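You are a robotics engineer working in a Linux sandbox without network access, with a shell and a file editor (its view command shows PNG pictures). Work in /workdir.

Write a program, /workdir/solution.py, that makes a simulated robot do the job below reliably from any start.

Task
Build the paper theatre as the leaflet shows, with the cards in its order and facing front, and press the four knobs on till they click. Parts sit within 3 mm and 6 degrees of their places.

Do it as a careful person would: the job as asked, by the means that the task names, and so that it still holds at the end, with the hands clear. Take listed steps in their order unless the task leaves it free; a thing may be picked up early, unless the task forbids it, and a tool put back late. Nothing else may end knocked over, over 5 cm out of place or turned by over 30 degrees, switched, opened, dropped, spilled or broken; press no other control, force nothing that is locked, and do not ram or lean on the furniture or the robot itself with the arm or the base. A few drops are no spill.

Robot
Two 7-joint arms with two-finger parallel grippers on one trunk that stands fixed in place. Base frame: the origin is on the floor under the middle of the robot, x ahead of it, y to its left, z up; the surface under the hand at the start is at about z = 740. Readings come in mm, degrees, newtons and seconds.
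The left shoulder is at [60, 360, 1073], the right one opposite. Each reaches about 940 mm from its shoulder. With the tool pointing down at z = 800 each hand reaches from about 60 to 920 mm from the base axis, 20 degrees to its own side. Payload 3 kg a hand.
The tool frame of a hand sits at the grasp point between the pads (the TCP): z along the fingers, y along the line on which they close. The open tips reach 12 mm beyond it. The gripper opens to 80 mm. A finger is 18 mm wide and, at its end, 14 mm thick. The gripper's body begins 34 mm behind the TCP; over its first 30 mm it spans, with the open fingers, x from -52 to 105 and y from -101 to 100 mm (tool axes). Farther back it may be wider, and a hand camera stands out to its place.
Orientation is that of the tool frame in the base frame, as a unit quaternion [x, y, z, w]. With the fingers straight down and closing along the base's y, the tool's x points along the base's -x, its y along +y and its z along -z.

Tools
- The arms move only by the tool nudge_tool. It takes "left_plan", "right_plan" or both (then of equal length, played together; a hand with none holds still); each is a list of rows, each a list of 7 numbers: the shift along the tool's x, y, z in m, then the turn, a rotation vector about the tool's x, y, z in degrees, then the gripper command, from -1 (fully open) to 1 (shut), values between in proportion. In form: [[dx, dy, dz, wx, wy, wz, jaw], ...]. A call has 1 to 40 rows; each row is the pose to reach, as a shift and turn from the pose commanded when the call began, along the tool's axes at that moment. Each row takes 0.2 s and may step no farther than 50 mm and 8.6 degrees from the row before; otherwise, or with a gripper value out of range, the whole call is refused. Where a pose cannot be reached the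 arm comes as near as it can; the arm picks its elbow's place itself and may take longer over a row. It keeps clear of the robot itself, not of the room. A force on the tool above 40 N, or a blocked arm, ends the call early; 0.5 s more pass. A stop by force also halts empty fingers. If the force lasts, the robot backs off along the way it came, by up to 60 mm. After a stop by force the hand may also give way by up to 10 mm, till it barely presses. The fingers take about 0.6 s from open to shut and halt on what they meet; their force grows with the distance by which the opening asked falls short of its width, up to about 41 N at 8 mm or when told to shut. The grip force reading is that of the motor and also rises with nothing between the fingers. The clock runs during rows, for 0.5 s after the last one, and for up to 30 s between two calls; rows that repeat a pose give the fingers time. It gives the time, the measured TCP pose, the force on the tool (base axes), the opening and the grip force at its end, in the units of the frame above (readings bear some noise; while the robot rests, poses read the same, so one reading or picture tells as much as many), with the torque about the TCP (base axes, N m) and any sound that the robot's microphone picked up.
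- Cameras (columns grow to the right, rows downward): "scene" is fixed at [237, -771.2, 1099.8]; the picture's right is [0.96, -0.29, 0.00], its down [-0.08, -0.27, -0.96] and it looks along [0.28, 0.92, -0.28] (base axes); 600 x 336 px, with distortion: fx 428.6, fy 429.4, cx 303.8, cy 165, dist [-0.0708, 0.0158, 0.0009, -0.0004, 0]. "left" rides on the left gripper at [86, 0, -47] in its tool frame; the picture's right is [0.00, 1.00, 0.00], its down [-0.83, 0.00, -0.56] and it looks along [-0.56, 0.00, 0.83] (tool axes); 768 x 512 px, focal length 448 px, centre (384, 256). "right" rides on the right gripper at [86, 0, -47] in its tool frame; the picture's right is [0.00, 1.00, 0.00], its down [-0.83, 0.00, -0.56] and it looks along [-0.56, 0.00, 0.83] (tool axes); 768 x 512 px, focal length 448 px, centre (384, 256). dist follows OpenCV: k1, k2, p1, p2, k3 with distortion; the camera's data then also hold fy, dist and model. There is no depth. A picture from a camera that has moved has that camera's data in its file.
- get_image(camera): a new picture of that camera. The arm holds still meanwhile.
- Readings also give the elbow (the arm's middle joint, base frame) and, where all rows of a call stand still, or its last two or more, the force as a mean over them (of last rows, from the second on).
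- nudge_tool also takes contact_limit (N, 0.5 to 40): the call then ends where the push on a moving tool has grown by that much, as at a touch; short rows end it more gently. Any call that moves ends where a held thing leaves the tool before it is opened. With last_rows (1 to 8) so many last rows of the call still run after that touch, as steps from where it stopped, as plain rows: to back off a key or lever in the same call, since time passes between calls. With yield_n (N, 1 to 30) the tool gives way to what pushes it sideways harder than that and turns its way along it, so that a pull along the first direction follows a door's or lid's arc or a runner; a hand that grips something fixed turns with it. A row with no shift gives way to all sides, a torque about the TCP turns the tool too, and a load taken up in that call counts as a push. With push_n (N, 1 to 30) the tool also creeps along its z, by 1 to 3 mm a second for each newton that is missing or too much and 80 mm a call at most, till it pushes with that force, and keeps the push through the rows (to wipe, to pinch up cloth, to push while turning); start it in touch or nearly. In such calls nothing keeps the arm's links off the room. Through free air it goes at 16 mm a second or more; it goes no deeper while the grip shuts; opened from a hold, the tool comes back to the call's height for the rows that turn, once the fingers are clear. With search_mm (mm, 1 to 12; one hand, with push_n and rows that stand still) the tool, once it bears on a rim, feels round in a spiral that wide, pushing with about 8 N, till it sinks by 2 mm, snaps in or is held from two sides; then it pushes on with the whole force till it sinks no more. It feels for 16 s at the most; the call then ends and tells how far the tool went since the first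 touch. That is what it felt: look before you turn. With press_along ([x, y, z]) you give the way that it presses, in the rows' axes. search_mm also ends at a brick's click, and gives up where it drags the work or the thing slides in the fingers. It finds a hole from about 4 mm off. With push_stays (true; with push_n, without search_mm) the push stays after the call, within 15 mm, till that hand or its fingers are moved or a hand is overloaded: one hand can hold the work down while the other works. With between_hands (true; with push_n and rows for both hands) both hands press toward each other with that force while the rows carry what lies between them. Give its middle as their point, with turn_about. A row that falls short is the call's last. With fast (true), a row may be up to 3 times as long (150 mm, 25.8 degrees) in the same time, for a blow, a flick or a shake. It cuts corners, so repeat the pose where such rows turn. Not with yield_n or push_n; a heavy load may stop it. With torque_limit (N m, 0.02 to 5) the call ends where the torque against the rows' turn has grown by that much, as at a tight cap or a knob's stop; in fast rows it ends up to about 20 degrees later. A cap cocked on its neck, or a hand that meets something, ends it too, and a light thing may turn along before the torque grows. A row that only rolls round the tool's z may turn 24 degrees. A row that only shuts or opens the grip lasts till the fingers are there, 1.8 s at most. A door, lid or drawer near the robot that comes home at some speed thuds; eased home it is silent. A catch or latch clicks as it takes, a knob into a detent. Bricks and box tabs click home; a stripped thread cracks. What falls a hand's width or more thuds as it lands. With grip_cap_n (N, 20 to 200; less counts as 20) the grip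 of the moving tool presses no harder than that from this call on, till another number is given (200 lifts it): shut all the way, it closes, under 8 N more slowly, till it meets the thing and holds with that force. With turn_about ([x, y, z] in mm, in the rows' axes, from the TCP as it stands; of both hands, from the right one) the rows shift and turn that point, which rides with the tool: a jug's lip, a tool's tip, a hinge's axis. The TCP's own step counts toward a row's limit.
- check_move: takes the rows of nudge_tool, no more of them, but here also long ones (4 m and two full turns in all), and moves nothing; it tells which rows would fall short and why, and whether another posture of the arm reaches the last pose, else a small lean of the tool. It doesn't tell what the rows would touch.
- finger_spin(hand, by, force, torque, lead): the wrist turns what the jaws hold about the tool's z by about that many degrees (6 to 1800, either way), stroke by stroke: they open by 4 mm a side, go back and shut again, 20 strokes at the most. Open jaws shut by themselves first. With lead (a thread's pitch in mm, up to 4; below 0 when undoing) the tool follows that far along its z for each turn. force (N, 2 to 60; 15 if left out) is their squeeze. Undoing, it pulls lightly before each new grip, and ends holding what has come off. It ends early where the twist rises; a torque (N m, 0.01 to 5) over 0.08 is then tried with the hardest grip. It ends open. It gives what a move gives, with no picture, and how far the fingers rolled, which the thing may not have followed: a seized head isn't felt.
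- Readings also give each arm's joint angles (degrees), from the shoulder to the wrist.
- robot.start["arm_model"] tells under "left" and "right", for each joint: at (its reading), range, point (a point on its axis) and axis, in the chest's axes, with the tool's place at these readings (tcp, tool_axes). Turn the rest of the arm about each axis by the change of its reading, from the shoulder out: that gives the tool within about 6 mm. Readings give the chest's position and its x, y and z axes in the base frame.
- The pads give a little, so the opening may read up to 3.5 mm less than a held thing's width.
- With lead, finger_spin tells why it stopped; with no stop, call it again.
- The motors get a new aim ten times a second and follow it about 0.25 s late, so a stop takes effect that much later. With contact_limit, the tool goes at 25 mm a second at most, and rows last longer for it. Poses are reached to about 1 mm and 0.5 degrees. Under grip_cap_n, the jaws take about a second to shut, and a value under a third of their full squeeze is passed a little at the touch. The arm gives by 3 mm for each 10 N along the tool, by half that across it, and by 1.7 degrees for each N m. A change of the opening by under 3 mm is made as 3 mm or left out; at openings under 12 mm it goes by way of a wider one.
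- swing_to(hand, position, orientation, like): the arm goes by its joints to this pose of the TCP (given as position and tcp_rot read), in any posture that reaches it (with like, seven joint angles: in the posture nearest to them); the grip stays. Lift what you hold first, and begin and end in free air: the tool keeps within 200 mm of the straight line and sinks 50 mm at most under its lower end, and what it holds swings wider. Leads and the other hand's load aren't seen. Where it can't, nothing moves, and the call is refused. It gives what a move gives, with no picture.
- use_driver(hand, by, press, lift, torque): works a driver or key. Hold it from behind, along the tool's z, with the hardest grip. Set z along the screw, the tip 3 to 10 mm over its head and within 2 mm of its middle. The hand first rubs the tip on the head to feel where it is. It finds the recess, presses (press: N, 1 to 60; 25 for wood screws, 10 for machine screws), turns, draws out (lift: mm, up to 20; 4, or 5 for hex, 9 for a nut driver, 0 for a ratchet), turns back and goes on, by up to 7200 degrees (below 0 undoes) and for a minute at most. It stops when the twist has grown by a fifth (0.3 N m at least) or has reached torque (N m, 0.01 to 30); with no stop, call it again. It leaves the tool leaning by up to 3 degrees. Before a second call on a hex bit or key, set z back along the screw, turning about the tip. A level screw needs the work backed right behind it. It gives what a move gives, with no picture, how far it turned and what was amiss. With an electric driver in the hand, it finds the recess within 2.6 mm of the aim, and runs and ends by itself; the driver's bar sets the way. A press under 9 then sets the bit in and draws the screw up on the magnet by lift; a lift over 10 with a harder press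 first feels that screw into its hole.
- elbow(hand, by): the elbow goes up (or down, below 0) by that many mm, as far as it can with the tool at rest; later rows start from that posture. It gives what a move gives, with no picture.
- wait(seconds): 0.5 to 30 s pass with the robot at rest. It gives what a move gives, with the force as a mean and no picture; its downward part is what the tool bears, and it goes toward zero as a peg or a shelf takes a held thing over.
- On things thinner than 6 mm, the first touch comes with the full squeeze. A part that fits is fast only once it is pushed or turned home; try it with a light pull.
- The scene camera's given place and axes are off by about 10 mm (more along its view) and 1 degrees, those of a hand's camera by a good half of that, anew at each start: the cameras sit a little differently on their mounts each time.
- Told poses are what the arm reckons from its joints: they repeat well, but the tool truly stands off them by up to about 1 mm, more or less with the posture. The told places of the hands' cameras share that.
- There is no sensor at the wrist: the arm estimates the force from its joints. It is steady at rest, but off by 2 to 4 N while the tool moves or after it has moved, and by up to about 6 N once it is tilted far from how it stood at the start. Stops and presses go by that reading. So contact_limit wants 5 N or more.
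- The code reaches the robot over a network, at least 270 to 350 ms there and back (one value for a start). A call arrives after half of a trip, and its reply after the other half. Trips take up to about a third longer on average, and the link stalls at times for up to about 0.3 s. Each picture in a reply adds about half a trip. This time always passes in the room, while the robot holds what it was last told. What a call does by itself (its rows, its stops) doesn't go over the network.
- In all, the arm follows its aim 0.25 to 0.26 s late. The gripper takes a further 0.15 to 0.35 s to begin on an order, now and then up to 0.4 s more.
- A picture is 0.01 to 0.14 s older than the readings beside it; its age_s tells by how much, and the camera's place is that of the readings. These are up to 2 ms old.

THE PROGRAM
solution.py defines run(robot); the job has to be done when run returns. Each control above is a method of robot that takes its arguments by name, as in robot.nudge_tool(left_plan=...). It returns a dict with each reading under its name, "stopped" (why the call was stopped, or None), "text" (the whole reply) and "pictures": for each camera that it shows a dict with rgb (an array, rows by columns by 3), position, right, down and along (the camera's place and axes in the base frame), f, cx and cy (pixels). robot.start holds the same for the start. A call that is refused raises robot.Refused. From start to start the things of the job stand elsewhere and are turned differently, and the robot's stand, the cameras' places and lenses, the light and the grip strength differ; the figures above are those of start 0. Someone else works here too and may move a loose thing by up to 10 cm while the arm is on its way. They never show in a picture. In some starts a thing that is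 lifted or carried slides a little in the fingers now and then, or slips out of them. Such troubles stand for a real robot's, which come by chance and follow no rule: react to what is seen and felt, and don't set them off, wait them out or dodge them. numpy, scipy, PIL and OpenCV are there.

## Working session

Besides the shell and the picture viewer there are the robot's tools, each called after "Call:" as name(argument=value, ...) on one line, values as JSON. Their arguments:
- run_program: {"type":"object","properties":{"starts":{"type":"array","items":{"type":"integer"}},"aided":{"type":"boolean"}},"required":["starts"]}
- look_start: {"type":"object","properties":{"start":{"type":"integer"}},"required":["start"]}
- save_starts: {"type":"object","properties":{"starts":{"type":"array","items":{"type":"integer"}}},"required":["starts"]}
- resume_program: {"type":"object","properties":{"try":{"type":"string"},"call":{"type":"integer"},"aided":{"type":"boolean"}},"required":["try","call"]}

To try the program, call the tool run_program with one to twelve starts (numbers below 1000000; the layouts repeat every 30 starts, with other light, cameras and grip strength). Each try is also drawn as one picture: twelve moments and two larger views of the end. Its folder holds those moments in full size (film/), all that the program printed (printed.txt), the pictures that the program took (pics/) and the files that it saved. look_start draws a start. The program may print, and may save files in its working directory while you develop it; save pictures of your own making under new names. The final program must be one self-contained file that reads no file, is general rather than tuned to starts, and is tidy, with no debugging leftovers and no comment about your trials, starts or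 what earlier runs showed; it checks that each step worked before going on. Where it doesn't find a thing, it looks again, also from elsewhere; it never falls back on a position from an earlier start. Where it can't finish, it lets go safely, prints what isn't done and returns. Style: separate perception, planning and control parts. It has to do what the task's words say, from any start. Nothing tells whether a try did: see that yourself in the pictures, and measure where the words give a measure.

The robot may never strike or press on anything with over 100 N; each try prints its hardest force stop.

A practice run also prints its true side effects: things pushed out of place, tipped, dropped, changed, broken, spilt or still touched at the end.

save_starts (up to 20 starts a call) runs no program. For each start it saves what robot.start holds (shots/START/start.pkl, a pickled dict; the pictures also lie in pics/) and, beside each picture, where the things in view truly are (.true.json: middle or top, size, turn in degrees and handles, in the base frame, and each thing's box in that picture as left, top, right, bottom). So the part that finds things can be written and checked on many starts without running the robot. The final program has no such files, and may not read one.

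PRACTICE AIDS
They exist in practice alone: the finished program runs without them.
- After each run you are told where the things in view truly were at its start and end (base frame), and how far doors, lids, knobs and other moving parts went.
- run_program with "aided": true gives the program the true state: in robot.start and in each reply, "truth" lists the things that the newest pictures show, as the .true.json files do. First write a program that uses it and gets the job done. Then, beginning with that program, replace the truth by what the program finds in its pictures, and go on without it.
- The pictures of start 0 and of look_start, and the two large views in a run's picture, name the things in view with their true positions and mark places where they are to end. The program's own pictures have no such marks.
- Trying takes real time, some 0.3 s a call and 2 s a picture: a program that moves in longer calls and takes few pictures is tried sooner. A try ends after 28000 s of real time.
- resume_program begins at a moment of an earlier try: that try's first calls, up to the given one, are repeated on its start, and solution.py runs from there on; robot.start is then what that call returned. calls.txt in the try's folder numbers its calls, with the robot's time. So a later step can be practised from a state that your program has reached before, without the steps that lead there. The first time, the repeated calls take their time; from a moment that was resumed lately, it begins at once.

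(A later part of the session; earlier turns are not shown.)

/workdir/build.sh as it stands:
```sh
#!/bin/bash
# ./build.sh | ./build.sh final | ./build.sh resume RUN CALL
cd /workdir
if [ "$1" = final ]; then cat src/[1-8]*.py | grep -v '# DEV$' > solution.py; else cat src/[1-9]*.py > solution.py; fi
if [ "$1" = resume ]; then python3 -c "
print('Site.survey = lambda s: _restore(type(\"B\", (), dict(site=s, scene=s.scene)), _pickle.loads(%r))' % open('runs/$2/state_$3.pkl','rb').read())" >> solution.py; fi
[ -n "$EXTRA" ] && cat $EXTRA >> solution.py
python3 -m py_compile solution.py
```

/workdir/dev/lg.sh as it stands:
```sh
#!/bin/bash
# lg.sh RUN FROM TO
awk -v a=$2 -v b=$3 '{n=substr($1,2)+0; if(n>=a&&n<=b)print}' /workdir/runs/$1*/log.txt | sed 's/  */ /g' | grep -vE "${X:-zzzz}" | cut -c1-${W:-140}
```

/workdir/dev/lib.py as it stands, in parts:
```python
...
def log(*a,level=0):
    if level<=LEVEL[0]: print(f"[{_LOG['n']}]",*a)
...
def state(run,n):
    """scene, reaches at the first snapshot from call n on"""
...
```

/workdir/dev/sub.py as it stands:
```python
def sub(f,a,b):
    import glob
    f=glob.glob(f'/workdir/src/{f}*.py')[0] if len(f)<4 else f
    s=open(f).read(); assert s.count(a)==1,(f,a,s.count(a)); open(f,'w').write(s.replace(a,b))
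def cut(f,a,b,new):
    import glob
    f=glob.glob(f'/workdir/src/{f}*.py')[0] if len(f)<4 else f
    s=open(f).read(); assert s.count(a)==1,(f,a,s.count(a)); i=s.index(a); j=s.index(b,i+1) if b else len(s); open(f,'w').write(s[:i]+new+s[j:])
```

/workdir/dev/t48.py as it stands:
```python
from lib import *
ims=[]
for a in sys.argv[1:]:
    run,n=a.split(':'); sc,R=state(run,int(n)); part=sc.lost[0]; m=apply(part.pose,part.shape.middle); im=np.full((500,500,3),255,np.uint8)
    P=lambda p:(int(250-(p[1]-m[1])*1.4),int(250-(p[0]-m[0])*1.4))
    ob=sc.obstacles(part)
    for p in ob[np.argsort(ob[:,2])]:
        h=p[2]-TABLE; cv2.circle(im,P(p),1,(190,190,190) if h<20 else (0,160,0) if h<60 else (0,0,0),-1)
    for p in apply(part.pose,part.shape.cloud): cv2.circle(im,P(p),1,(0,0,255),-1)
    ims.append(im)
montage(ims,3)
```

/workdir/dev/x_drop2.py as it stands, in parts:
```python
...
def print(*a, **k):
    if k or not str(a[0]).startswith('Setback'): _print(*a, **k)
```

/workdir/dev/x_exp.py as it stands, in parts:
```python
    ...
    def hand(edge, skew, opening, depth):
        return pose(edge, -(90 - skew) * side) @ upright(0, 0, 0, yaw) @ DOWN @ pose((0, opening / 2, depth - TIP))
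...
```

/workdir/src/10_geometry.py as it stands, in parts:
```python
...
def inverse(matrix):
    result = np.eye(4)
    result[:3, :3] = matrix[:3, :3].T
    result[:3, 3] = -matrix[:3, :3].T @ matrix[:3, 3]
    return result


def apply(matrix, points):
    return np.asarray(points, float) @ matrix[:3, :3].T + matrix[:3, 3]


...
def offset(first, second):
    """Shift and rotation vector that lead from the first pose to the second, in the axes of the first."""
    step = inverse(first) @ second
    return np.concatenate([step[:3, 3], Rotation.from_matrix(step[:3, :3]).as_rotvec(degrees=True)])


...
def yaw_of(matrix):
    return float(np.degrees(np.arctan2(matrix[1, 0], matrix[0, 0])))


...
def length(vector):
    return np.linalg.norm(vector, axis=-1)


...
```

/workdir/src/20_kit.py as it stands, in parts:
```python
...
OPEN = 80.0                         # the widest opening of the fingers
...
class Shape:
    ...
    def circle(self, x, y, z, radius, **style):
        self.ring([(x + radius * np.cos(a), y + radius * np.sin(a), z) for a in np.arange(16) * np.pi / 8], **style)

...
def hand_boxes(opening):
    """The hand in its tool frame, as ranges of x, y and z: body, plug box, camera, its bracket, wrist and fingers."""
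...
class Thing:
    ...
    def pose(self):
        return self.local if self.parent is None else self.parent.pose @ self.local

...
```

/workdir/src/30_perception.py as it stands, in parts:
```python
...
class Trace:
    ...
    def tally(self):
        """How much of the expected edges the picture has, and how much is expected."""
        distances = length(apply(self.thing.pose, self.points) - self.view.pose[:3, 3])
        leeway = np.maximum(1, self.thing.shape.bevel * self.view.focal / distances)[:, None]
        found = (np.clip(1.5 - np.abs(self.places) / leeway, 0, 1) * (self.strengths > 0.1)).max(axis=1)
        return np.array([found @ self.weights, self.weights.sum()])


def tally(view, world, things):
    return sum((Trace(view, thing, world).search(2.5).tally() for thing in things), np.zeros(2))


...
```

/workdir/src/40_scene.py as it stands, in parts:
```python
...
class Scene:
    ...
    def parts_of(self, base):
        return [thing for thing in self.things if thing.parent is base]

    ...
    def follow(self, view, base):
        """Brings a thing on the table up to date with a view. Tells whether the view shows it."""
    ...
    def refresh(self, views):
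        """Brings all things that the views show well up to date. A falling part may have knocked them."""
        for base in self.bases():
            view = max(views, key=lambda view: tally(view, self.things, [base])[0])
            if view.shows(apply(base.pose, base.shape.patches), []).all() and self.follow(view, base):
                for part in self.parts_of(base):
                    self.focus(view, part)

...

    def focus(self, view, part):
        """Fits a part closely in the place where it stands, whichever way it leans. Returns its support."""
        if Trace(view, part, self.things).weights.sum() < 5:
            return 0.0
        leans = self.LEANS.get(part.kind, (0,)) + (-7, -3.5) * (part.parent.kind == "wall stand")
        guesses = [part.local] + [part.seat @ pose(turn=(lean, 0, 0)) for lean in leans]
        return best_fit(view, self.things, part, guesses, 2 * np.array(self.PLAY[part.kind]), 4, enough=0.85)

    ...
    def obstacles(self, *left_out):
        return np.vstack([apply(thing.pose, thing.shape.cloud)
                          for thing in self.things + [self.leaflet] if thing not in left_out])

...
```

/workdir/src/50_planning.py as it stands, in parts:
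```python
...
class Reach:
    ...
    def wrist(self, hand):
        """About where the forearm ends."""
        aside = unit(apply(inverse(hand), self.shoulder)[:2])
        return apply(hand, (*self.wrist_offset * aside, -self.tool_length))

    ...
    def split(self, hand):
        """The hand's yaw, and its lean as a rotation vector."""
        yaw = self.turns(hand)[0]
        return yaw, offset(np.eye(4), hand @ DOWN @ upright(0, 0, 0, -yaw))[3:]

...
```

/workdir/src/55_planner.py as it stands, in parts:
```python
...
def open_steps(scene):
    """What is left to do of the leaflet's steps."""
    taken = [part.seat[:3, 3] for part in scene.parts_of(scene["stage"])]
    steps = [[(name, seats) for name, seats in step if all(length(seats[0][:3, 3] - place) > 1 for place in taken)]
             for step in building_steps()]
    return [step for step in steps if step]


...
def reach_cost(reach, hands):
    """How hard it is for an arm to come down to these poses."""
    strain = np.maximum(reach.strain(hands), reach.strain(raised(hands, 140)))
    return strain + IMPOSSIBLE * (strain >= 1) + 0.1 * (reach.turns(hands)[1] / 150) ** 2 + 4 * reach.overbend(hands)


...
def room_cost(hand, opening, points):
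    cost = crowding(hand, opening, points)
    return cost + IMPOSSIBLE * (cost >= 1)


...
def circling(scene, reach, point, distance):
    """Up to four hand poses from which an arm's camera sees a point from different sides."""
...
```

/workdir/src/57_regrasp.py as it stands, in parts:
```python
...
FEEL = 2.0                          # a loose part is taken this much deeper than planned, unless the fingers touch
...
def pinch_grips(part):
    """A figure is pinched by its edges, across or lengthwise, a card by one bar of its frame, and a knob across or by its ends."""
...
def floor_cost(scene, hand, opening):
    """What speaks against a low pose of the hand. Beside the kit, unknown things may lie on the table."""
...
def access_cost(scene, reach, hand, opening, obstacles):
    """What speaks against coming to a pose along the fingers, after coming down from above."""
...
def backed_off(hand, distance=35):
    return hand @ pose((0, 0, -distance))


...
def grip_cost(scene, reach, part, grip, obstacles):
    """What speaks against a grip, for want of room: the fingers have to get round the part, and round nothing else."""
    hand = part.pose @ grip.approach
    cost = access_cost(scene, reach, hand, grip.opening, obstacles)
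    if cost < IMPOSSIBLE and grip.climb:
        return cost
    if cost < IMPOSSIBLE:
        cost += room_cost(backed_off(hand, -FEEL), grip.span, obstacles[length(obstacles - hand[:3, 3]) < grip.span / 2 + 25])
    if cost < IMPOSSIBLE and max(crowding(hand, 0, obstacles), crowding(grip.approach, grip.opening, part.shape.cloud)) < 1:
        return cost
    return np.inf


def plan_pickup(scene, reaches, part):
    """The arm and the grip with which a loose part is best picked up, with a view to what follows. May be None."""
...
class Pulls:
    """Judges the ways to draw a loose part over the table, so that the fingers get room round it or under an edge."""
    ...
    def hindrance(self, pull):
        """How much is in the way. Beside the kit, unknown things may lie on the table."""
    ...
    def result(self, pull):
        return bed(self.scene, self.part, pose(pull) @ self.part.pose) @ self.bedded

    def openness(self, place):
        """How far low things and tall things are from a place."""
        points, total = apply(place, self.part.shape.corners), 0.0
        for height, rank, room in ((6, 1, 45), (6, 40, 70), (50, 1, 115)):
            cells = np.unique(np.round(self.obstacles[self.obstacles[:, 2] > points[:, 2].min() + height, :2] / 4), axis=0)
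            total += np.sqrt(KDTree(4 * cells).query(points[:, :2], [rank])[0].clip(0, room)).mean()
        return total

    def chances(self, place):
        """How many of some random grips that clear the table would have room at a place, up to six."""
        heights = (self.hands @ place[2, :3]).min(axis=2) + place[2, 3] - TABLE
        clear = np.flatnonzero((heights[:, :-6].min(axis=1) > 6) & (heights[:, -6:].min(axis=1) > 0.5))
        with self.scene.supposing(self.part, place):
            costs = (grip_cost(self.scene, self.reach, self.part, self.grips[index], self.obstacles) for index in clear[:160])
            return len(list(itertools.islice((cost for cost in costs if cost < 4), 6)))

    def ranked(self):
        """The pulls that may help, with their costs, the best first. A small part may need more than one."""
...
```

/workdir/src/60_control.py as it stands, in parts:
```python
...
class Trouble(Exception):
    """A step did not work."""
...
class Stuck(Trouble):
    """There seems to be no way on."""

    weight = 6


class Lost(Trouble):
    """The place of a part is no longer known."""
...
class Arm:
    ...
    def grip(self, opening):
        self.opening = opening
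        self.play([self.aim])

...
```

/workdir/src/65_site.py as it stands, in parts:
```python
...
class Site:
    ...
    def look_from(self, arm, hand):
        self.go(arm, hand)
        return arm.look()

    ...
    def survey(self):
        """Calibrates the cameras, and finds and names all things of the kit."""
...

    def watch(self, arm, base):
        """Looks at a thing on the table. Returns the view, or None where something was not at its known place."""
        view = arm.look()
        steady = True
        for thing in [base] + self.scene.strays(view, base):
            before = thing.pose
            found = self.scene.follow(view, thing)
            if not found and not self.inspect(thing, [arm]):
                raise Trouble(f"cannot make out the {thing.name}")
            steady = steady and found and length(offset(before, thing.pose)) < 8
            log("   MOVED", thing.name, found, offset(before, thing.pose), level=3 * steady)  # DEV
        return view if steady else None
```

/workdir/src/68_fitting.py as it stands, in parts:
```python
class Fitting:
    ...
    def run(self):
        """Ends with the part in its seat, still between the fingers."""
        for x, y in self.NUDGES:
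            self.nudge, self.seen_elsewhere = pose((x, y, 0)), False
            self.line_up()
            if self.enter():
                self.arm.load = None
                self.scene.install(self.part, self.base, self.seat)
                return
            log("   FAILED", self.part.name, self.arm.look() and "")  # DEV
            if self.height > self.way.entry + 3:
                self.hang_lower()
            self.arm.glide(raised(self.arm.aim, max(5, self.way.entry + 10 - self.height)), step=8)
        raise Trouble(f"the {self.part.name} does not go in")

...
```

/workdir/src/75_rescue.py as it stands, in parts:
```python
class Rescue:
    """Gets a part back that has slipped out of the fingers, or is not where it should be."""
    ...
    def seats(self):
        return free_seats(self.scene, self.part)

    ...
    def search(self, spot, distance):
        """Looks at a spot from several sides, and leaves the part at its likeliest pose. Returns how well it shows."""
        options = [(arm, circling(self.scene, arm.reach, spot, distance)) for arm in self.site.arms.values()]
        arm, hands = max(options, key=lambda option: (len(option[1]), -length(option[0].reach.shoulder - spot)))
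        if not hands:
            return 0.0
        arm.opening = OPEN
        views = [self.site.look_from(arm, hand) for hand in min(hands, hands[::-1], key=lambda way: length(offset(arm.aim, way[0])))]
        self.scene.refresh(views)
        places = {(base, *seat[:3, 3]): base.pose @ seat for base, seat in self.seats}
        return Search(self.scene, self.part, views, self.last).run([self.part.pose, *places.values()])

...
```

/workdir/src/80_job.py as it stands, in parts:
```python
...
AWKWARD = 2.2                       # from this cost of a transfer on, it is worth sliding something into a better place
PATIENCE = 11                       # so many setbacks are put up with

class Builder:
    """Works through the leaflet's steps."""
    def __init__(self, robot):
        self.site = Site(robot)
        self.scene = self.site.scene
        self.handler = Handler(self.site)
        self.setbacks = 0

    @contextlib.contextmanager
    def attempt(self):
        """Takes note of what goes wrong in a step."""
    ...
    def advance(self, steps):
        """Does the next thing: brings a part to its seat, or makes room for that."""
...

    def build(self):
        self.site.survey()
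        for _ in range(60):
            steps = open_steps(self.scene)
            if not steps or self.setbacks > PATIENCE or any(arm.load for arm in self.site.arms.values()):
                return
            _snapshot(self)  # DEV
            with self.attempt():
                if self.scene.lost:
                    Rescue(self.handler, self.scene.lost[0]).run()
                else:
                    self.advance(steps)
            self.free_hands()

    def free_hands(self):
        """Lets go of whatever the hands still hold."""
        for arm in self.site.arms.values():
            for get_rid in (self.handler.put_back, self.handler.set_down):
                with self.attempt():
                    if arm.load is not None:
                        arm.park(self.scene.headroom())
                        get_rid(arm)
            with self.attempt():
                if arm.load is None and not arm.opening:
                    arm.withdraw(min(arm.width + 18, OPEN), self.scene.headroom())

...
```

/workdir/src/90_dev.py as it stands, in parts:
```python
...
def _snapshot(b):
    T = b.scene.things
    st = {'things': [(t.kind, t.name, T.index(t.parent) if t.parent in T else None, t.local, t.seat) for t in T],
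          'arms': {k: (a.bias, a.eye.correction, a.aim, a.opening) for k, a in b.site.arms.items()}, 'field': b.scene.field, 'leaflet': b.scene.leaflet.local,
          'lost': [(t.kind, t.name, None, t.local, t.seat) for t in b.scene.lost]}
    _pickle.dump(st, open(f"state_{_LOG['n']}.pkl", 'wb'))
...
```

```bash
cd /workdir/dev && python3 t48.py 043_start18:157 043_start24:66 043_start26:64 2>&1 | tail -3; for a in "18 150 260" "24 60 130" "26 58 130"; do set -- $a; echo "== $1"; X="follow|then|in hand| at |up [0-9]" W=120 ./lg.sh 043_start$1 $2 $3 | head -14; done
```

```text
== 18
[152] focus 0.9 [ 0.14 -0.02 0.01 0.03 0.02 -0.1 ]
[154] gripped 4.0 23.2 [ 0.9 -1.4 1.6] [ 0.16 -0.54 -0.2 0.37 0.27 -0.11]
[157] !! None thud 13.9
[157] DROP tree
[157] TROUBLE the tree was dropped
[166] LOCATED tree [654.53 -23.87 760.33] up [-0.01 -1. 0.01] top towards [ 0.95 -0.31] [38.55 0.87]
[167] LAG [ 0.82 -0.1 3.12 0. -0.23 -0.23]
[168] UNWIND left [-149.4 52.6 125.4 146.9 -42.1 75. 3.3]
[169] unwound [-30.1 -29.3 -1.7 149.4 -1.1 60.1 -31.1] [ 1.52 -0.1 -0.48 0. 0.34 0. ]
[177] LOCATED tree [655.69 -24.1 760.37] up [ 0.01 -1. -0.01] top towards [ 0.95 -0.32] [42.55 0.86]
[177] pickup inf None
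[177] pulls [([31.0, -18.0], 3), ([35.0, -9.0], 2), ([34.0, 34.0], 2), ([24.0, -42.0], 3)]
[177] shove 1.38 left [34.77 -9.32 0. ] [ 0. 0. -1.]
[178] UNWIND right [-82.1 -42.8 45.5 148. 31.5 68. -57.8]
== 24
[61] focus 0.8 [-0.07 -0.17 0.01 -0.31 0. -0.06]
[63] gripped 3.6 32.4 [1.4 1.8 1.5] [ 0.01 -0.07 -0.51 -0.14 0.42 -0.04]
[66] !! None thud 14.1
[66] DROP boat
[66] TROUBLE the boat was dropped
[75] LOCATED boat [471.61 -74.23 756.53] up [-0.02 -1. -0. ] top towards [-1. -0.07] [32.48 0.82]
[83] LOCATED boat [471.9 -74.18 756.09] up [-0.02 1. 0.01] top towards [-1. -0.07] [35.6 0.83]
[83] pickup inf None
[83] pulls [([-17.0, 17.0], 5), ([-21.0, 12.0], 4), ([-8.0, 8.0], 3), ([-3.0, -12.0], 5)]
[83] shove 0.0 right [-16.97 16.97 0. ] [ 0. 0. -1.]
[87] drawn [463.27 -65.32 769.84] [ 0.1 -1.4 1.2] False
[90] drawn [455.47 -57.42 769.94] [ 0.9 -1.4 2.8] False
[90] TROUBLE the boat could not be picked up where it lay
[100] LOCATED boat [460.69 -60.68 756.89] up [0.06 1. 0.02] top towards [-1. -0.05] [34.61 0.82]
== 26
[59] focus 0.89 [ 0.06 -0.06 0.01 -0.13 -0.01 0.44]
[61] gripped 3.6 30.3 [-0.6 0.7 1. ] [-0.21 0.29 0.42 -0.01 0.12 -0.2 ]
[64] !! None thud 13.9
[64] DROP boat
[64] TROUBLE the boat was dropped
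[73] LOCATED boat [658.25 31.56 760.81] up [0.01 1. 0.04] top towards [ 0.88 -0.48] [27.64 0.84]
[81] LOCATED boat [658.43 31.69 760.37] up [-0. -1. 0.02] top towards [ 0.88 -0.47] [31.53 0.83]
[81] pickup inf None
[81] pulls [([-19.0, 70.0], 3), ([42.0, -24.0], 4), ([0.0, 36.0], 2), ([-6.0, 23.0], 2)]
[81] shove 1.54 right [ 0. 36. 0.] [ 0. 0. -1.]
[82] UNWIND left [-139.3 65.1 121.1 145.1 -51.1 85.7 11.1]
[83] unwound [-29.8 -29.7 -2. 149.7 -1.2 59.9 -30.9] [-0.44 0.72 -1.03 -0.11 -0. -0.11]
[87] drawn [659.06 43.48 774.29] [-1.1 -2.2 5.4] False
[90] drawn [658.96 56.28 774.39] [-0.6 -1.1 4.5] False
```

View /tmp/m.png

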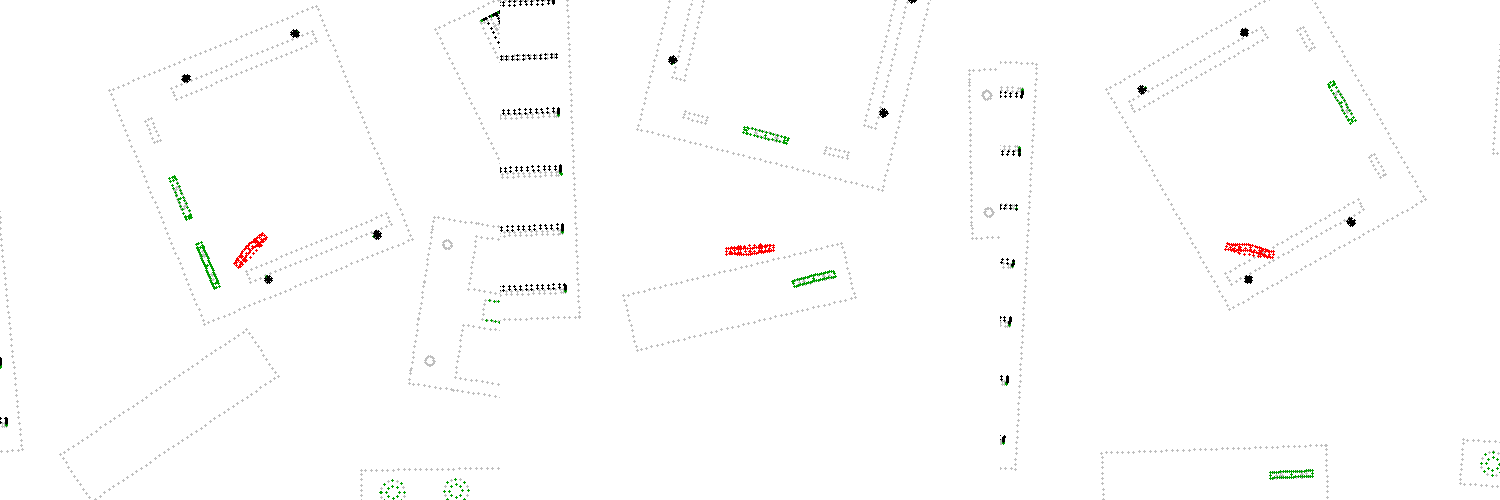

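```bash
cd /workdir/dev && for a in "18 178 600" "24 100 250" "26 90 600"; do set -- $a; echo "== $1"; W=75 ./lg.sh 043_start$1 $2 $3 | grep -E "LOCATED|shove|TROUBLE|pickup [0-9]|SLIDE" | awk '/LOCATED/{l=$0; next} {if(l)print l; l=""; print}' | grep -v "could not be" | head -18; done
```

```text
== 18
[208] LOCATED tree [680.77 -31.05 760.28] up [ 0.01 -1. -0. ] top towards [
[208] shove 0.17 left [ 8.49 -8.49 0. ] [ 0. 0. -1.]
[232] LOCATED tree [682.57 -32.58 760.08] up [ 0.01 -1. -0.01] top towards 
[232] shove 0.29 left [ 8.49 -8.49 0. ] [ 0. 0. -1.]
[256] LOCATED tree [685.63 -36.43 760.2 ] up [ 0.01 -1. -0. ] top towards [
[256] shove 0.6 left [10.39 -6. 0. ] [ 0. 0. -1.]
[280] LOCATED tree [690.23 -39.04 760.44] up [ 0.01 -1. -0.01] top towards 
[280] shove 0.57 right [10.39 -6. 0. ] [ 0. 0. -1.]
[302] LOCATED tree [694.59 -41.2 760.51] up [ 0.01 -1. -0.01] top towards [
[302] shove 0.49 right [10.39 -6. 0. ] [ 0. 0. -1.]
[324] LOCATED tree [700.63 -44.25 760.41] up [ 0.01 -1. -0. ] top towards [
[324] shove 0.47 left [10.39 -6. 0. ] [ 0. 0. -1.]
[348] LOCATED tree [708.37 -50.89 760.24] up [ 0.01 -1. -0.01] top towards 
[348] shove 0.46 right [10.39 -6. 0. ] [ 0. 0. -1.]
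[370] LOCATED tree [712.58 -51.49 760.12] up [ 0. -1. -0.01] top towards [ 
[370] shove 0.68 right [ 16.97 -16.97 0. ] [ 0. 0. -1.]
[395] LOCATED tree [726.56 -65.63 760.74] up [ 0. -1. -0.] top towards [ 0.
[395] pickup 10.34 ('right', array([ -0. , -11.5 , -25. , 0. , 127.28, 127.
== 24
[108] LOCATED boat [460.63 -60.62 755.89] up [-0.01 1. 0.01] top towards [-
[108] shove 0.0 right [-8.49 8.49 0. ] [ 0. 0. -1.]
[130] LOCATED boat [456.11 -53.15 755.96] up [-0.03 1. -0.01] top towards [
[130] shove 0.0 right [-20.78 12. 0. ] [ 0. 0. -1.]
[155] LOCATED boat [438.28 -42.48 755.84] up [-0.02 1. 0.02] top towards [-
[155] shove 0.0 right [-20.78 12. 0. ] [ 0. 0. -1.]
[180] LOCATED boat [421.73 -31.82 756.17] up [0.02 1. 0.02] top towards [-1
[180] shove 0.13 right [ 69.55 -18.63 0. ] [ 0. 0. -1.]
[213] LOCATED boat [457.92 -38.65 748.85] up [0. 0.94 0.33] top towards [-0
[213] shove 0.06 left [34.77 -9.32 0. ] [ 0. 0. -1.]
[239] LOCATED boat [461.29 -39.91 742. ] up [-0.02 1. 0.01] top towards [-1
[239] shove 0.14 right [ 24.85 -92.73 0. ] [ 0. 0. -1.]
== 26
[112] LOCATED boat [656.73 46.71 760.95] up [-0.02 -1. 0.05] top towards [ 
[112] shove 2.82 left [ 0. 24. 0.] [ 0.02 -0.44 -0.9 ]
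[138] LOCATED boat [647.44 68.82 761.06] up [-0.01 -1. 0.05] top towards [ 
[138] shove 1.3 right [ 46.36 -12.42 0. ] [ 0. 0. -1.]
[169] LOCATED boat [652.02 70.54 760.24] up [-0.01 -1. 0.01] top towards [ 
[169] shove 1.33 left [ 6.21 23.18 0. ] [ 0. 0. -1.]
[194] LOCATED boat [652.18 77.8 760.08] up [ 0.01 -1. 0.01] top towards [ 0
[194] shove 1.08 right [ 31.18 -18. 0. ] [ 0. 0. -1.]
[226] LOCATED boat [659.16 71.01 760.34] up [-0.01 -1. 0.01] top towards [ 
[226] shove 1.63 left [ 6.21 23.18 0. ] [ 0. 0. -1.]
[251] LOCATED boat [660.24 77.13 760.19] up [-0.01 -1. 0.01] top towards [ 
[251] shove 1.41 left [ 0. 24. 0.] [ 0. 0. -1.]
[276] LOCATED boat [659.58 92.43 761.04] up [ 0.01 -1. 0.04] top towards [ 
[276] shove 0.29 right [ 6. 10.39 0. ] [ 0. 0. -1.]
[300] LOCATED boat [660.59 94.21 760.64] up [-0.01 -1. 0.06] top towards [ 
[300] shove 0.43 right [ 6. 10.39 0. ] [ 0. 0. -1.]
[324] LOCATED boat [662.85 94.58 760.31] up [ 0. -1. 0.05] top towards [ 0.
[324] pickup 11.54 ('left', array([ 0. , -11.5, -23. , -90. , -0. , -0. ]),
```

```bash
cd /workdir/dev && cat t44.py; grep -n "def state" -A12 lib.py; ls ../runs/043_start24/state* | sed 's/.*_//;s/.pkl//' | sort -n | tr '\n' ' '
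```

```text
from lib import *
for a in sys.argv[1:]:
    run,n=a.split(':'); sc,R=state(run,int(n)); part=sc.lost[0]; t=time.time(); print(a,part.name,part.pose[:3,2],end=' '); plan_pickup(sc,R,part) or plan_shove(sc,R,part).cost>3 and plan_clearing(sc,R,part); print('   %.0fs'%(time.time()-t))
90:def state(run,n):
91-    """scene, reaches at the first snapshot from call n on"""
92-    d=glob.glob(f'/workdir/runs/{run}')[0]; n=min(k for k in (int(f.split('_')[-1][:-4]) for f in glob.glob(d+'/state_*')) if k>=n)
93-    st=pickle.load(open(f'{d}/state_{n}.pkl','rb')); sc=Scene(); proto={t.kind:t for k in Scene.BASES for t in stocked(k)}; A=st['things']+st.get('lost',[])
94-    T=[Thing(k,figure_shape(FIGURE_PROFILES[m]) if k=='figure' else proto[k].shape,l,None,m) for k,m,p,l,s in A]
95-    for t,(k,m,p,l,s) in zip(T,A): t.parent=None if p is None else T[p]; t.seat=s
96-    sc.things,sc.lost=T[:len(st['things'])],T[len(st['things']):]; sc.field,sc.leaflet=st['field'],Thing('leaflet',leaflet_shape(),st['leaflet'])
97-    for t in T: t.home=next((sc[k] for k in STANDS if STANDS[k].part==t.kind),None)
98-    start=pickle.load(open(d+'/rec.pkl','rb'))[2]
99-    return sc,{s:Reach(s,start) for s in OTHER}
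34 56 66 92 114 139 164 197 222 254 295 354 371 381 429 462 495 529 562 605 
```

```bash
cd /workdir/dev && cat > t50.py <<'EOF'
from lib import *
import re
# t50.py RUN:CALL (call of a "shove" line): why are the grips rejected at the located pose
def located(run,n):
    sc,R=state(run,n); part=sc.lost[0]
    line=[l for l in open(glob.glob(f'/workdir/runs/{run}')[0]+'/log.txt') if l.startswith(f'[{n}]') and 'LOCATED' in l][-1]
    m=np.array(re.findall(r'\[([^\]]*)\]',line)[1].split(),float)
    part.local=pose(m-apply(part.pose,part.shape.middle))@part.local
    return sc,R,part
if __name__=='__main__':
  for a in sys.argv[1:]:
    run,n=a.split(':'); sc,R,part=located(run,int(n)); ob=sc.obstacles(part); C=collections.Counter()
    for g in pinch_grips(part):
        h=part.pose@g.approach
        if h[2,2]>-0.45: continue
        for s,r in R.items():
            why='floor' if floor_cost(sc,h,g.opening)>=10 else 'reach' if reach_cost(r,h)>=10 else 'access' if access_cost(sc,r,h,g.opening,ob)>=10 else 'grip' if grip_cost(sc,r,part,g,ob)>=10 else 'ok'
            C[why]+=1
    print(a,dict(C))
EOF
python3 t50.py 043_start24:108 043_start24:155 043_start24:180 043_start18:280 043_start18:348 043_start26:276 043_start26:300
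```

```text
043_start24:108 {'floor': 794, 'access': 52, 'grip': 27, 'reach': 63}
043_start24:155 {'floor': 806, 'access': 81, 'reach': 42, 'grip': 7}
043_start24:180 {'floor': 812, 'access': 67, 'reach': 46, 'grip': 11}
043_start18:280 {'floor': 912, 'access': 22, 'reach': 2}
043_start18:348 {'floor': 912, 'access': 22, 'reach': 2}
043_start26:276 {'floor': 864, 'access': 66, 'reach': 6}
043_start26:300 {'floor': 864, 'reach': 18, 'access': 54}
```

```bash
cd /workdir/dev && cat > t51.py <<'EOF'
from t50 import *
def gaps(hand,opening,points):
    boxes = hand_boxes(opening); boxes[:, 2, 0] = -260
    local = apply(inverse(hand), points); local = local[(length(local[:, :2]) < 125) & (local[:, 2] < 18), None]
    g=length(np.maximum(0, np.maximum(boxes[..., 0] - local, local - boxes[..., 1]))).min(axis=0, initial=99)
    return np.append(g[:6],g[6:].min()).round(0).astype(int).tolist()
for a in sys.argv[1:]:
    run,n=a.split(':'); sc,R,part=located(run,int(n)); ob=sc.obstacles(part); print(a,apply(inverse(sc['stage'].pose)@part.pose,part.shape.middle)); seen=set()
    for g in pinch_grips(part):
        h=part.pose@g.approach
        if h[2,2]>-0.45 or floor_cost(sc,h,g.opening)>=10 or g.opening-g.span>7: continue
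        k=round(yaw_of(h)-yaw_of(sc['stage'].pose))%360
        if k in seen: continue
        seen.add(k); print('  ',k,gaps(h,g.opening,ob),[(round(float(reach_cost(r,h)),1),round(length(ob-r.wrist(h)).min()),round(access_cost(sc,r,h,g.opening,ob),1)) for r in R.values()])
EOF
python3 t51.py 043_start24:155 043_start18:280 043_start18:348 043_start26:276 | sed 's/np.float64//g'
```

```text
043_start24:155 [  -6.75 -208.79   16.11]
   107 [0, 33, 8, 41, 39, 53, 0] [(0.0, 142, (12.2)), (0.0, 189, (12.2))]
   287 [3, 43, 61, 52, 36, 57, 0] [(0.0, 158, (12.2)), (0.0, 188, (12.2))]
   197 [27, 12, 19, 35, 39, 57, 2] [(0.0, 164, (0.4)), (12.8, 192, (0.4))]
   17 [27, 50, 26, 31, 39, 57, 2] [(13.1, 164, (0.4)), (0.0, 192, (0.4))]
043_start18:280 [ 8.22 42.37 20.26]
   131 [0, 28, 35, 44, 20, 14, 17] [(0.4, 102, (12.1)), (0.0, 106, (12.1))]
   311 [0, 44, 0, 1, 20, 14, 17] [(0.0, 102, (12.1)), (0.0, 106, (12.1))]
   41 [0, 48, 17, 23, 28, 14, 2] [(1.0, 102, (12.1)), (0.0, 102, (12.1))]
   221 [0, 16, 1, 27, 28, 14, 2] [(0.0, 102, (12.1)), (12.9, 102, (12.1))]
043_start18:348 [ 5.86 51.43 20.16]
   125 [0, 35, 45, 54, 20, 14, 14] [(0.5, 102, (12.1)), (0.0, 104, (12.1))]
   305 [0, 46, 0, 10, 20, 14, 14] [(0.0, 102, (12.1)), (0.0, 104, (12.1))]
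   35 [1, 35, 19, 25, 28, 14, 2] [(0.8, 103, (11.8)), (0.0, 101, (11.8))]
   215 [0, 18, 5, 31, 28, 14, 2] [(0.1, 103, (12.1)), (12.7, 101, (12.1))]
043_start26:276 [-10.83  37.68  21.39]
   299 [0, 29, 16, 37, 20, 9, 9] [(1.1, 118, (12.1)), (0.0, 107, (12.1))]
   119 [0, 47, 50, 39, 7, 1, 4] [(0.0, 121, (12.1)), (0.2, 103, (12.1))]
   209 [5, 43, 4, 13, 8, 2, 5] [(0.3, 103, (11.7)), (0.0, 103, (11.7))]
   29 [22, 30, 5, 16, 17, 3, 4] [(0.0, 112, (11.4)), (11.5, 109, (11.4))]
```

```bash
cd /workdir/dev && cat > e.py <<'EOF'
from sub import *
sub('57','''        cost += room_cost(backed_off(hand, -FEEL), grip.span, obstacles[length(obstacles - hand[:3, 3]) < grip.span / 2 + 25])
''','''        near = obstacles[length(obstacles - hand[:3, 3]) < grip.span / 2 + 25]
        bedding = apply(part.pose, part.shape.corners)[:, 2].min() + 1.5
        cost += room_cost(backed_off(hand, -FEEL), grip.span, near[near[:, 2] > bedding])
''')
sub('80','PATIENCE = 11 ','PATIENCE = 24 ')
sub('80','range(60)','range(90)')
sub('60','weight = 6','weight = 9')
EOF
python3 e.py; cd ..; ./build.sh; cd dev; ./lg.sh 043_start18 200 400 | grep pulls | head -4; cat > t52.py <<'EOF'
from t50 import *
for a in sys.argv[1:]:
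    run,n=a.split(':'); sc,R,part=located(run,int(n)); print(a)
    if plan_pickup(sc,R,part): continue
    P=Pulls(sc,R,part); rk=P.ranked()
    print([(round(c,1),p[:2].round().tolist(),round(P.hindrance(p),1),round(P.openness(P.result(p)),1),P.chances(P.result(p))) for i,(c,p) in enumerate(rk) if i<2 or P.chances(P.result(p))][:8])
EOF
python3 t52.py 043_start24:108 043_start18:280 043_start26:194| sed 's/np.float64//g'
```

```text
[208] pulls [([8.0, -8.0], 3), ([6.0, -10.0], 3), ([23.0, 6.0], 2), ([12.0, 46.0], 3)]
[232] pulls [([21.0, -12.0], 3), ([8.0, -8.0], 3), ([42.0, -24.0], 3), ([25.0, -25.0], 3)]
[256] pulls [([10.0, -6.0], 3), ([31.0, -18.0], 3), ([8.0, -8.0], 3), ([25.0, -25.0], 3)]
[280] pulls [([10.0, -6.0], 3), ([31.0, -18.0], 3), ([8.0, -8.0], 3), ([25.0, -25.0], 3)]
043_start24:108
[0]    pickup 10.28 ('right', array([  -0.  ,   11.5 ,  -23.  ,   -0.  ,  127.28, -127.28]), 0, 60)
043_start18:280
[0]    pickup inf None
[0]    pulls [([31.0, -18.0], 6), ([25.0, -25.0], 6), ([17.0, -17.0], 6), ([18.0, -31.0], 6)]
[((0.0), [31.0, -18.0], (0.4), (23.2), 6), ((0.0), [25.0, -25.0], (0.4), (23.1), 6), ((0.1), [17.0, -17.0], (0.2), (23.0), 6), ((0.3), [18.0, -31.0], (0.4), (22.9), 6), ((0.4), [10.0, -6.0], (0.1), (23.0), 5), ((0.5), [21.0, -12.0], (0.2), (23.1), 5), ((1.8), [8.0, -8.0], (0.1), (22.9), 3), ((2.0), [6.0, -10.0], (0.1), (22.8), 3)]
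043_start26:194
[0]    pickup inf None
[0]    pulls [([9.0, 35.0], 5), ([0.0, 24.0], 5), ([6.0, 23.0], 4), ([0.0, 36.0], 3)]
[((0.0), [9.0, 35.0], (0.4), (23.2), 5), ((0.2), [0.0, 24.0], (0.2), (22.9), 5), ((0.6), [6.0, 23.0], (0.2), (23.1), 4), ((1.4), [0.0, 36.0], (0.4), (23.1), 3), ((1.7), [-9.0, 35.0], (0.4), (22.8), 3), ((1.8), [-6.0, 23.0], (0.2), (22.5), 3), ((1.9), [31.0, -18.0], (0.4), (23.4), 2), ((2.1), [-3.0, -12.0], (0.1), (22.1), 3)]
```

```bash
cd /workdir/dev && cat > e.py <<'EOF'
from sub import *
cut('75','''        options = [(arm, circling(''','''        places = {''','''        views = self.site.circle(spot, distance)
        if not views:
            return 0.0
''')
sub('65','''    def watch(self, arm, base):''','''    def circle(self, spot, distance):
        """Looks at a spot from several sides. Returns the views."""
        options = [(arm, circling(self.scene, arm.reach, spot, distance)) for arm in self.arms.values()]
        arm, hands = max(options, key=lambda option: (len(option[1]), -length(option[0].reach.shoulder - spot)))
        if not hands:
            return []
        arm.opening = OPEN
        way = min(hands, hands[::-1], key=lambda way: length(offset(arm.aim, way[0])))
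        views = [self.look_from(arm, hand) for hand in way]
        self.scene.refresh(views)
        return views

    def review(self):
        """Makes sure that all parts on the stage are still in their seats."""
        stage = self.scene["stage"]
        views = self.circle(stage.pose[:3, 3] + (0, 0, 60), 400)
        for part in self.scene.absent(views, stage)[:1]:
            raise Lost(part, "is no longer in its place")

    def watch(self, arm, base):''')
sub('40','''    def focus(self, view, part):''','''    def absent(self, views, base):
        """The parts of a thing that these views should show in their seats, but do not."""
        parts = self.parts_of(base)
        tallies = np.zeros((len(parts), 2))
        for view in views:
            if self.follow(view, base):
                tallies += [tally(view, self.things, [part]) for part in parts] or 0
        log("   REVIEW", {p.name + str(i): t.round().tolist() for i, (p, t) in enumerate(zip(parts, tallies))})  # DEV
        return [part for part, (found, expected) in zip(parts, tallies) if found < 0.35 * expected - 4]

    def focus(self, view, part):''')
cut('80','''    def build(self):''','''    def free_hands''','''    def build(self):
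        self.site.survey()
        for _ in range(90):
            steps = open_steps(self.scene)
            if self.setbacks > PATIENCE or any(arm.load for arm in self.site.arms.values()):
                return
            _snapshot(self)  # DEV
            with self.attempt():
                if self.scene.lost:
                    self.in_doubt = True
                    Rescue(self.handler, self.scene.lost[0]).run()
                elif steps and not self.in_doubt:
                    self.advance(steps)
                else:
                    self.site.review()
                    self.in_doubt = False
                    if not steps:
                        return
            self.free_hands()

''')
sub('80','''        self.setbacks = 0
''','''        self.setbacks = 0
        self.in_doubt = False       # a loose part may have knocked others
''')
EOF
python3 e.py; cd ..; cat > dev/x_doubt.py <<'EOF'
_bi = Builder.__init__
def _bi2(s, robot): _bi(s, robot); s.in_doubt = True
Builder.__init__ = _bi2
EOF
ls runs/043_start25/state_44*; EXTRA=dev/x_doubt.py ./build.sh resume 043_start25 443
```

```text
runs/043_start25/state_443.pkl
```

Call:
resume_program(try="043_start25", call=443)

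```text
start 25: the program ran to its end; ended at 5189 s after 1705 calls; force stops 0; side effects: none; picture: runs/045_start25/film.png
truly, at the start (base frame, mm): theatre stage middle [692.0, -53.0, 809.0], turned -96.0 degrees; side wall middle [754.0, -240.0, 801.0], turned -83.0 degrees; side wall middle [763.0, -309.0, 801.0], turned 97.0 degrees; sky card middle [811.0, 170.0, 795.0], turned -94.0 degrees; cloud card middle [605.0, 184.0, 795.0], turned -94.0 degrees; mountain card middle [729.0, 176.0, 795.0], turned -94.0 degrees; hill card middle [563.0, 187.0, 795.0], turned -94.0 degrees; lake card middle [689.0, 178.0, 795.0], turned -94.0 degrees; meadow card middle [769.0, 173.0, 795.0], turned -94.0 degrees; curtain card middle [647.0, 181.0, 795.0], turned -94.0 degrees; theatre roof middle [600.0, -290.0, 760.0], turned -89.0 degrees; tree figure middle [488.0, -96.0, 771.0], turned -88.0 degrees; house figure middle [484.0, 14.0, 767.0], turned -88.0 degrees; boat figure middle [486.0, -41.0, 769.0], turned -88.0 degrees; roof knob middle [498.0, -215.0, 759.0], turned -95.0 degrees; roof knob middle [494.0, -260.0, 759.0], turned -95.0 degrees
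truly, at the end (base frame, mm): theatre stage middle [668.0, -29.0, 809.0], turned -89.0 degrees; side wall middle [683.0, 39.0, 804.0], turned -89.0 degrees; side wall middle [685.0, -97.0, 804.0], turned 92.0 degrees; sky card middle [729.0, -28.0, 808.0], turned -89.0 degrees; cloud card middle [714.0, -28.0, 808.0], turned -89.0 degrees; mountain card middle [699.0, -28.0, 808.0], turned -89.0 degrees; hill card middle [684.0, -28.0, 808.0], turned -89.0 degrees; lake card middle [669.0, -29.0, 808.0], turned -89.0 degrees; meadow card middle [679.0, -37.0, 861.0], turned -56.0 degrees; curtain card middle [560.0, 187.0, 795.0], turned -94.0 degrees; theatre roof middle [600.0, -290.0, 760.0], turned -89.0 degrees; tree figure middle [605.0, 22.0, 775.0], turned -89.0 degrees; house figure middle [606.0, -31.0, 771.0], turned -89.0 degrees; boat figure middle [607.0, -82.0, 773.0], turned -89.0 degrees; roof knob middle [498.0, -215.0, 759.0], turned -95.0 degrees; roof knob middle [494.0, -260.0, 759.0], turned -95.0 degrees
Setback: the curtain does not go in.
Setback: the curtain does not go in.
Setback: the curtain does not go in.
Setback: the curtain does not go in.
Setback: the curtain does not go in.
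Setback: the curtain does not go in.
Setback: the curtain does not go in.
Setback: the curtain does not go in.
Setback: the curtain does not go in.
Setback: the curtain does not go in.
Setback: the curtain does not go in.
Setback: the curtain does not go in.
Setback: the curtain does not go in.
Setback: the curtain does not go in.
Setback: the curtain does not go in.
Setback: the curtain does not go in.
Setback: the curtain does not go in.
Setback: the curtain does not go in.
Setback: the curtain does not go in.
Setback: the curtain does not go in.
Setback: the curtain does not go in.
Setback: the curtain does not go in.
Setback: the curtain does not go in.
Setback: the curtain does not go in.
Setback: the curtain does not go in.
Not done: curtain, roof, knob, knob, knob, knob
real 7119 cpu 988
```

```bash
cd /workdir; grep REVIEW runs/045_start25/log.txt | head -3; grep -n "^def tally" -B1 -A22 src/30*; grep -n "COATS" -B12 -A14 src/45* | head -80
```

```text
[8]    REVIEW {'cloud0': [42.0, 59.0], 'lake1': [66.0, 91.0], 'mountain2': [55.0, 67.0], 'meadow3': [38.0, 111.0], 'sky4': [49.0, 66.0], 'boat5': [50.0, 66.0], 'tree6': [45.0, 58.0], 'house7': [42.0, 61.0], 'wall8': [125.0, 215.0], 'wall9': [149.0, 193.0], 'hill10': [44.0, 68.0]}
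233-
234:def tally(view, world, things):
235-    return sum((Trace(view, thing, world).search(2.5).tally() for thing in things), np.zeros(2))
236-
237-
238-def support(view, world, carrier):
239-    """The share of the expected edges of a thing, and of all that it carries, which the view has."""
240-    found, expected = tally(view, world, filter(carrier.carries, world))
241-    return float(found / (expected + 2))
242-
243-
244-def fit(views, world, slack, radius=6.0, traced=None):
245-    """Moves the things in slack, within their slack, so that they and what they carry lie on the views' edges.
246-
247-    Blur makes a thing look a little fatter or thinner than it is. That swelling is fitted along, and then dropped.
248-    """
249-    things = list(slack)
250-    traced = traced or [thing for thing in world if any(mover.carries(thing) for mover in things)]
251-    traced = list(itertools.product(views, traced))
252-    anchors = [thing.local for thing in things]
253-    stiffness = 1 / np.concatenate([slack[thing] for thing in things] + [[SWELLING] * len(traced)]) ** 2
254-    for reach in (radius, max(radius / 2, 2.5), 2.5):
255-        traces = [Trace(view, thing, world).search(reach) for view, thing in traced]
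256-        slopes = np.vstack([np.hstack([trace.slopes(thing) for thing in things]) for trace in traces])
22-    return KDTree(np.minimum(shades, 255) / view.grey).query(rgb / view.grey)[0] / (0.2 + length(rgb / view.grey))
23-
24-
25-class Stains:
26-    """Where a view has the colours of a part (up to 1), and where it rather has those of other things (down to -1)."""
27-
28-    def __init__(self, view, part, things):
29-        self.view = view
30-        self.depth, owner = render(view, things + [view.fingers], stride=2)
31-        rgb = cv2.resize(view.rgb, owner.shape[::-1], interpolation=cv2.INTER_AREA)
32-        relative = rgb / view.grey
33-        others = length(relative - relative.mean(axis=2, keepdims=True).clip(0, 1.08)) / (0.2 + length(relative))
34:        windows = [DARK_WOOD, LIGHT_WOOD, LOW_SKY] + [COATS[thing.name][0] for thing in things if thing.kind == "card"]
35-        for index, thing in enumerate(things + [view.fingers]):
36-            mask = owner == index
37-            if thing.kind == "card":
38-                others[mask] = np.minimum(others[mask], colour_gap(view, rgb[mask], windows))
39:            elif thing.name in COATS:
40:                others[mask] = np.minimum(others[mask] + 0.05, colour_gap(view, rgb[mask], COATS[thing.name].values()))
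41-            else:
42-                others[mask] = 0
43-        others = np.clip(others - 0.03, 0, 0.12)
44:        gaps = np.array([colour_gap(view, rgb, [colour]) for colour in COATS[part.name].values()]).clip(0.03) - 0.03
45-        self.sharp = self.maps = np.clip(2 * (others - gaps) / (others + gaps + 0.03), -1, 1)
46-
47-    def soften(self, pixels, strictness):
48-        """Spreads the stains by some pixels, and lets other colours count for less."""
49-        spread = [4 * np.sqrt(cv2.GaussianBlur(sharp.clip(0), (0, 0), pixels / 2)) - 1 for sharp in self.sharp]
50-        self.maps = np.maximum(self.sharp, spread if pixels > 3 else -1).clip(-strictness, 1)
51-
52-    def at(self, points, coats):
53-        """The values at the points, each for its colour. Nothing speaks against points that cannot show."""
54-        cells = np.round(self.view.project(points) / 2 - 0.25).astype(int)
55-        x, y = np.moveaxis(np.clip(cells, 0, self.view.size // 2 - 1), -1, 0)
56-        hidden = (points - self.view.pose[:3, 3]) @ self.view.pose[:3, 2] > self.depth[y, x] + 3
57-        return np.maximum(self.maps[coats, y, x], hidden - 1.0) * ((x == cells[..., 0]) & (y == cells[..., 1]))
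58-
--
76-        self.random = np.random.default_rng(0)
77-        shape = part.shape
78-        self.corners = np.array(shape.corners)[ConvexHull(shape.corners).vertices] - shape.middle
79-        spokes = self.random.permutation(shape.cloud[shape.cloud[:, 2] >= TAB * (part.kind == "figure")] - shape.middle)
80-        self.face = np.ptp(spokes[:, 1]) / 2 * (part.kind in FLAT)      # flat parts are probed on the nearer face
81-        spokes[:, 1] *= part.kind not in FLAT
82-        inner = spokes - unit(spokes) * self.random.uniform(2, 6, (len(spokes), 1))
83-        inner = inner[shape.contains(inner + shape.middle)][:48]
84-        outer = spokes + unit(spokes) * 5
85-        outer = outer[~shape.contains(outer + shape.middle)][:24]
86-        self.points, self.inner = np.vstack([inner, outer]), len(inner)
87-        self.pictures = [Thing("picture", picture_shape(part.name), parent=part)] if part.kind == "card" else []
88:        self.coats = abs(self.points[:, 2:] + shape.middle[2] - list(COATS[part.name])).argmin(axis=1)
89:        self.weights = 0.05 + np.ptp(unit(list(COATS[part.name].values())), axis=1)[self.coats[:self.inner]]
90-
91-    def likeness(self, middles, turns):
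92-        """How well the views' colours suit the part with its middle at these points, turned in these ways."""
93-        points = self.points @ turns.transpose(0, 2, 1) + middles[:, None]
94-        faces = 1 / np.ptp(self.corners, axis=0)
95-        total = 0.0
96-        for stains in self.stains:
97-            facing = unit(stains.view.pose[:3, 3] - middles)[:, None] @ turns
98-            values = stains.at(points + self.face * np.sign(facing[..., 1:2]) * turns[:, None, :, 1], self.coats)
99-            contrast = np.average(values[:, :self.inner], 1, self.weights) - values[:, self.inner:].clip(0).mean(1) / 2
100-            total += contrast * np.sqrt(length(facing[:, 0] * faces / faces.max()))
101-        way = length((middles - apply(self.before, self.part.shape.middle))[:, :2])
102-        return total / len(self.stains) - ~self.scene.on_field(middles, 130) - way / 4000
103-
```

```bash
cd /workdir/dev && cat > e.py <<'EOF'
from sub import *
sub('40','''        return [part for part, (found, expected) in zip(parts, tallies) if found < 0.35 * expected - 4]
''','''        usual = tallies[:, 0].sum() / (tallies[:, 1].sum() + 1)
        return [part for part, (found, expected) in zip(parts, tallies) if found < max(0.3, 0.65 * usual) * expected - 4]
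''')
cut('80','''    def build(self):''','''    def free_hands''','''    def build(self):
        self.site.survey()
        for _ in range(90):
            steps = open_steps(self.scene)
            if not steps:
                self.site.review()
            if not steps or self.setbacks > PATIENCE or any(arm.load for arm in self.site.arms.values()):
                return
            _snapshot(self)  # DEV
            with self.attempt():
                if self.scene.lost:
                    Rescue(self.handler, self.scene.lost[0]).run()
                elif self.setbacks > self.reviewed:
                    self.reviewed = self.setbacks + Lost.weight
                    self.site.review()
                    self.reviewed = self.setbacks
                else:
                    self.advance(steps)
            self.free_hands()

''')
sub('80','''        self.in_doubt = False       # a loose part may have knocked others
''','''        self.reviewed = 0           # a setback may knock other parts; after so many, the stage was looked over
''')
sub('68','raise Trouble(f"the {self.part.name} does not go in")','raise Stuck(f"the {self.part.name} does not go in")')
sub('60','weight = 9','weight = 7')
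EOF
python3 e.py; cd ..; sed -i 's/s.in_doubt = True/s.setbacks = 12/' dev/x_doubt.py;  EXTRA=dev/x_doubt.py ./build.sh resume 043_start25 443
```

```text
(no output)
```

Call:
resume_program(try="043_start25", call=443)

```text
start 25: the program ran to its end; ended at 1490 s after 188 calls; force stops 0; side effects: none; picture: runs/046_start25/film.png
truly, at the start (base frame, mm): theatre stage middle [692.0, -53.0, 809.0], turned -96.0 degrees; side wall middle [754.0, -240.0, 801.0], turned -83.0 degrees; side wall middle [763.0, -309.0, 801.0], turned 97.0 degrees; sky card middle [811.0, 170.0, 795.0], turned -94.0 degrees; cloud card middle [605.0, 184.0, 795.0], turned -94.0 degrees; mountain card middle [729.0, 176.0, 795.0], turned -94.0 degrees; hill card middle [563.0, 187.0, 795.0], turned -94.0 degrees; lake card middle [689.0, 178.0, 795.0], turned -94.0 degrees; meadow card middle [769.0, 173.0, 795.0], turned -94.0 degrees; curtain card middle [647.0, 181.0, 795.0], turned -94.0 degrees; theatre roof middle [600.0, -290.0, 760.0], turned -89.0 degrees; tree figure middle [488.0, -96.0, 771.0], turned -88.0 degrees; house figure middle [484.0, 14.0, 767.0], turned -88.0 degrees; boat figure middle [486.0, -41.0, 769.0], turned -88.0 degrees; roof knob middle [498.0, -215.0, 759.0], turned -95.0 degrees; roof knob middle [494.0, -260.0, 759.0], turned -95.0 degrees
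truly, at the end (base frame, mm): theatre stage middle [668.0, -28.0, 809.0], turned -89.0 degrees; side wall middle [682.0, 40.0, 804.0], turned -89.0 degrees; side wall middle [686.0, -96.0, 804.0], turned 91.0 degrees; sky card middle [729.0, -28.0, 808.0], turned -89.0 degrees; cloud card middle [714.0, -28.0, 808.0], turned -89.0 degrees; mountain card middle [699.0, -28.0, 808.0], turned -89.0 degrees; hill card middle [684.0, -29.0, 808.0], turned -89.0 degrees; lake card middle [669.0, -29.0, 808.0], turned -89.0 degrees; meadow card middle [654.0, -29.0, 808.0], turned -89.0 degrees; curtain card middle [639.0, -28.0, 808.0], turned -89.0 degrees; theatre roof middle [684.0, -28.0, 880.0], turned -88.0 degrees; tree figure middle [604.0, 23.0, 775.0], turned -89.0 degrees; house figure middle [606.0, -30.0, 771.0], turned -89.0 degrees; boat figure middle [607.0, -81.0, 773.0], turned -89.0 degrees; roof knob middle [724.0, 51.0, 877.0], turned -59.0 degrees; roof knob middle [728.0, -104.0, 877.0], turned -119.0 degrees
Setback: the meadow is no longer in its place.
The theatre is built.
real 442 cpu 67
```

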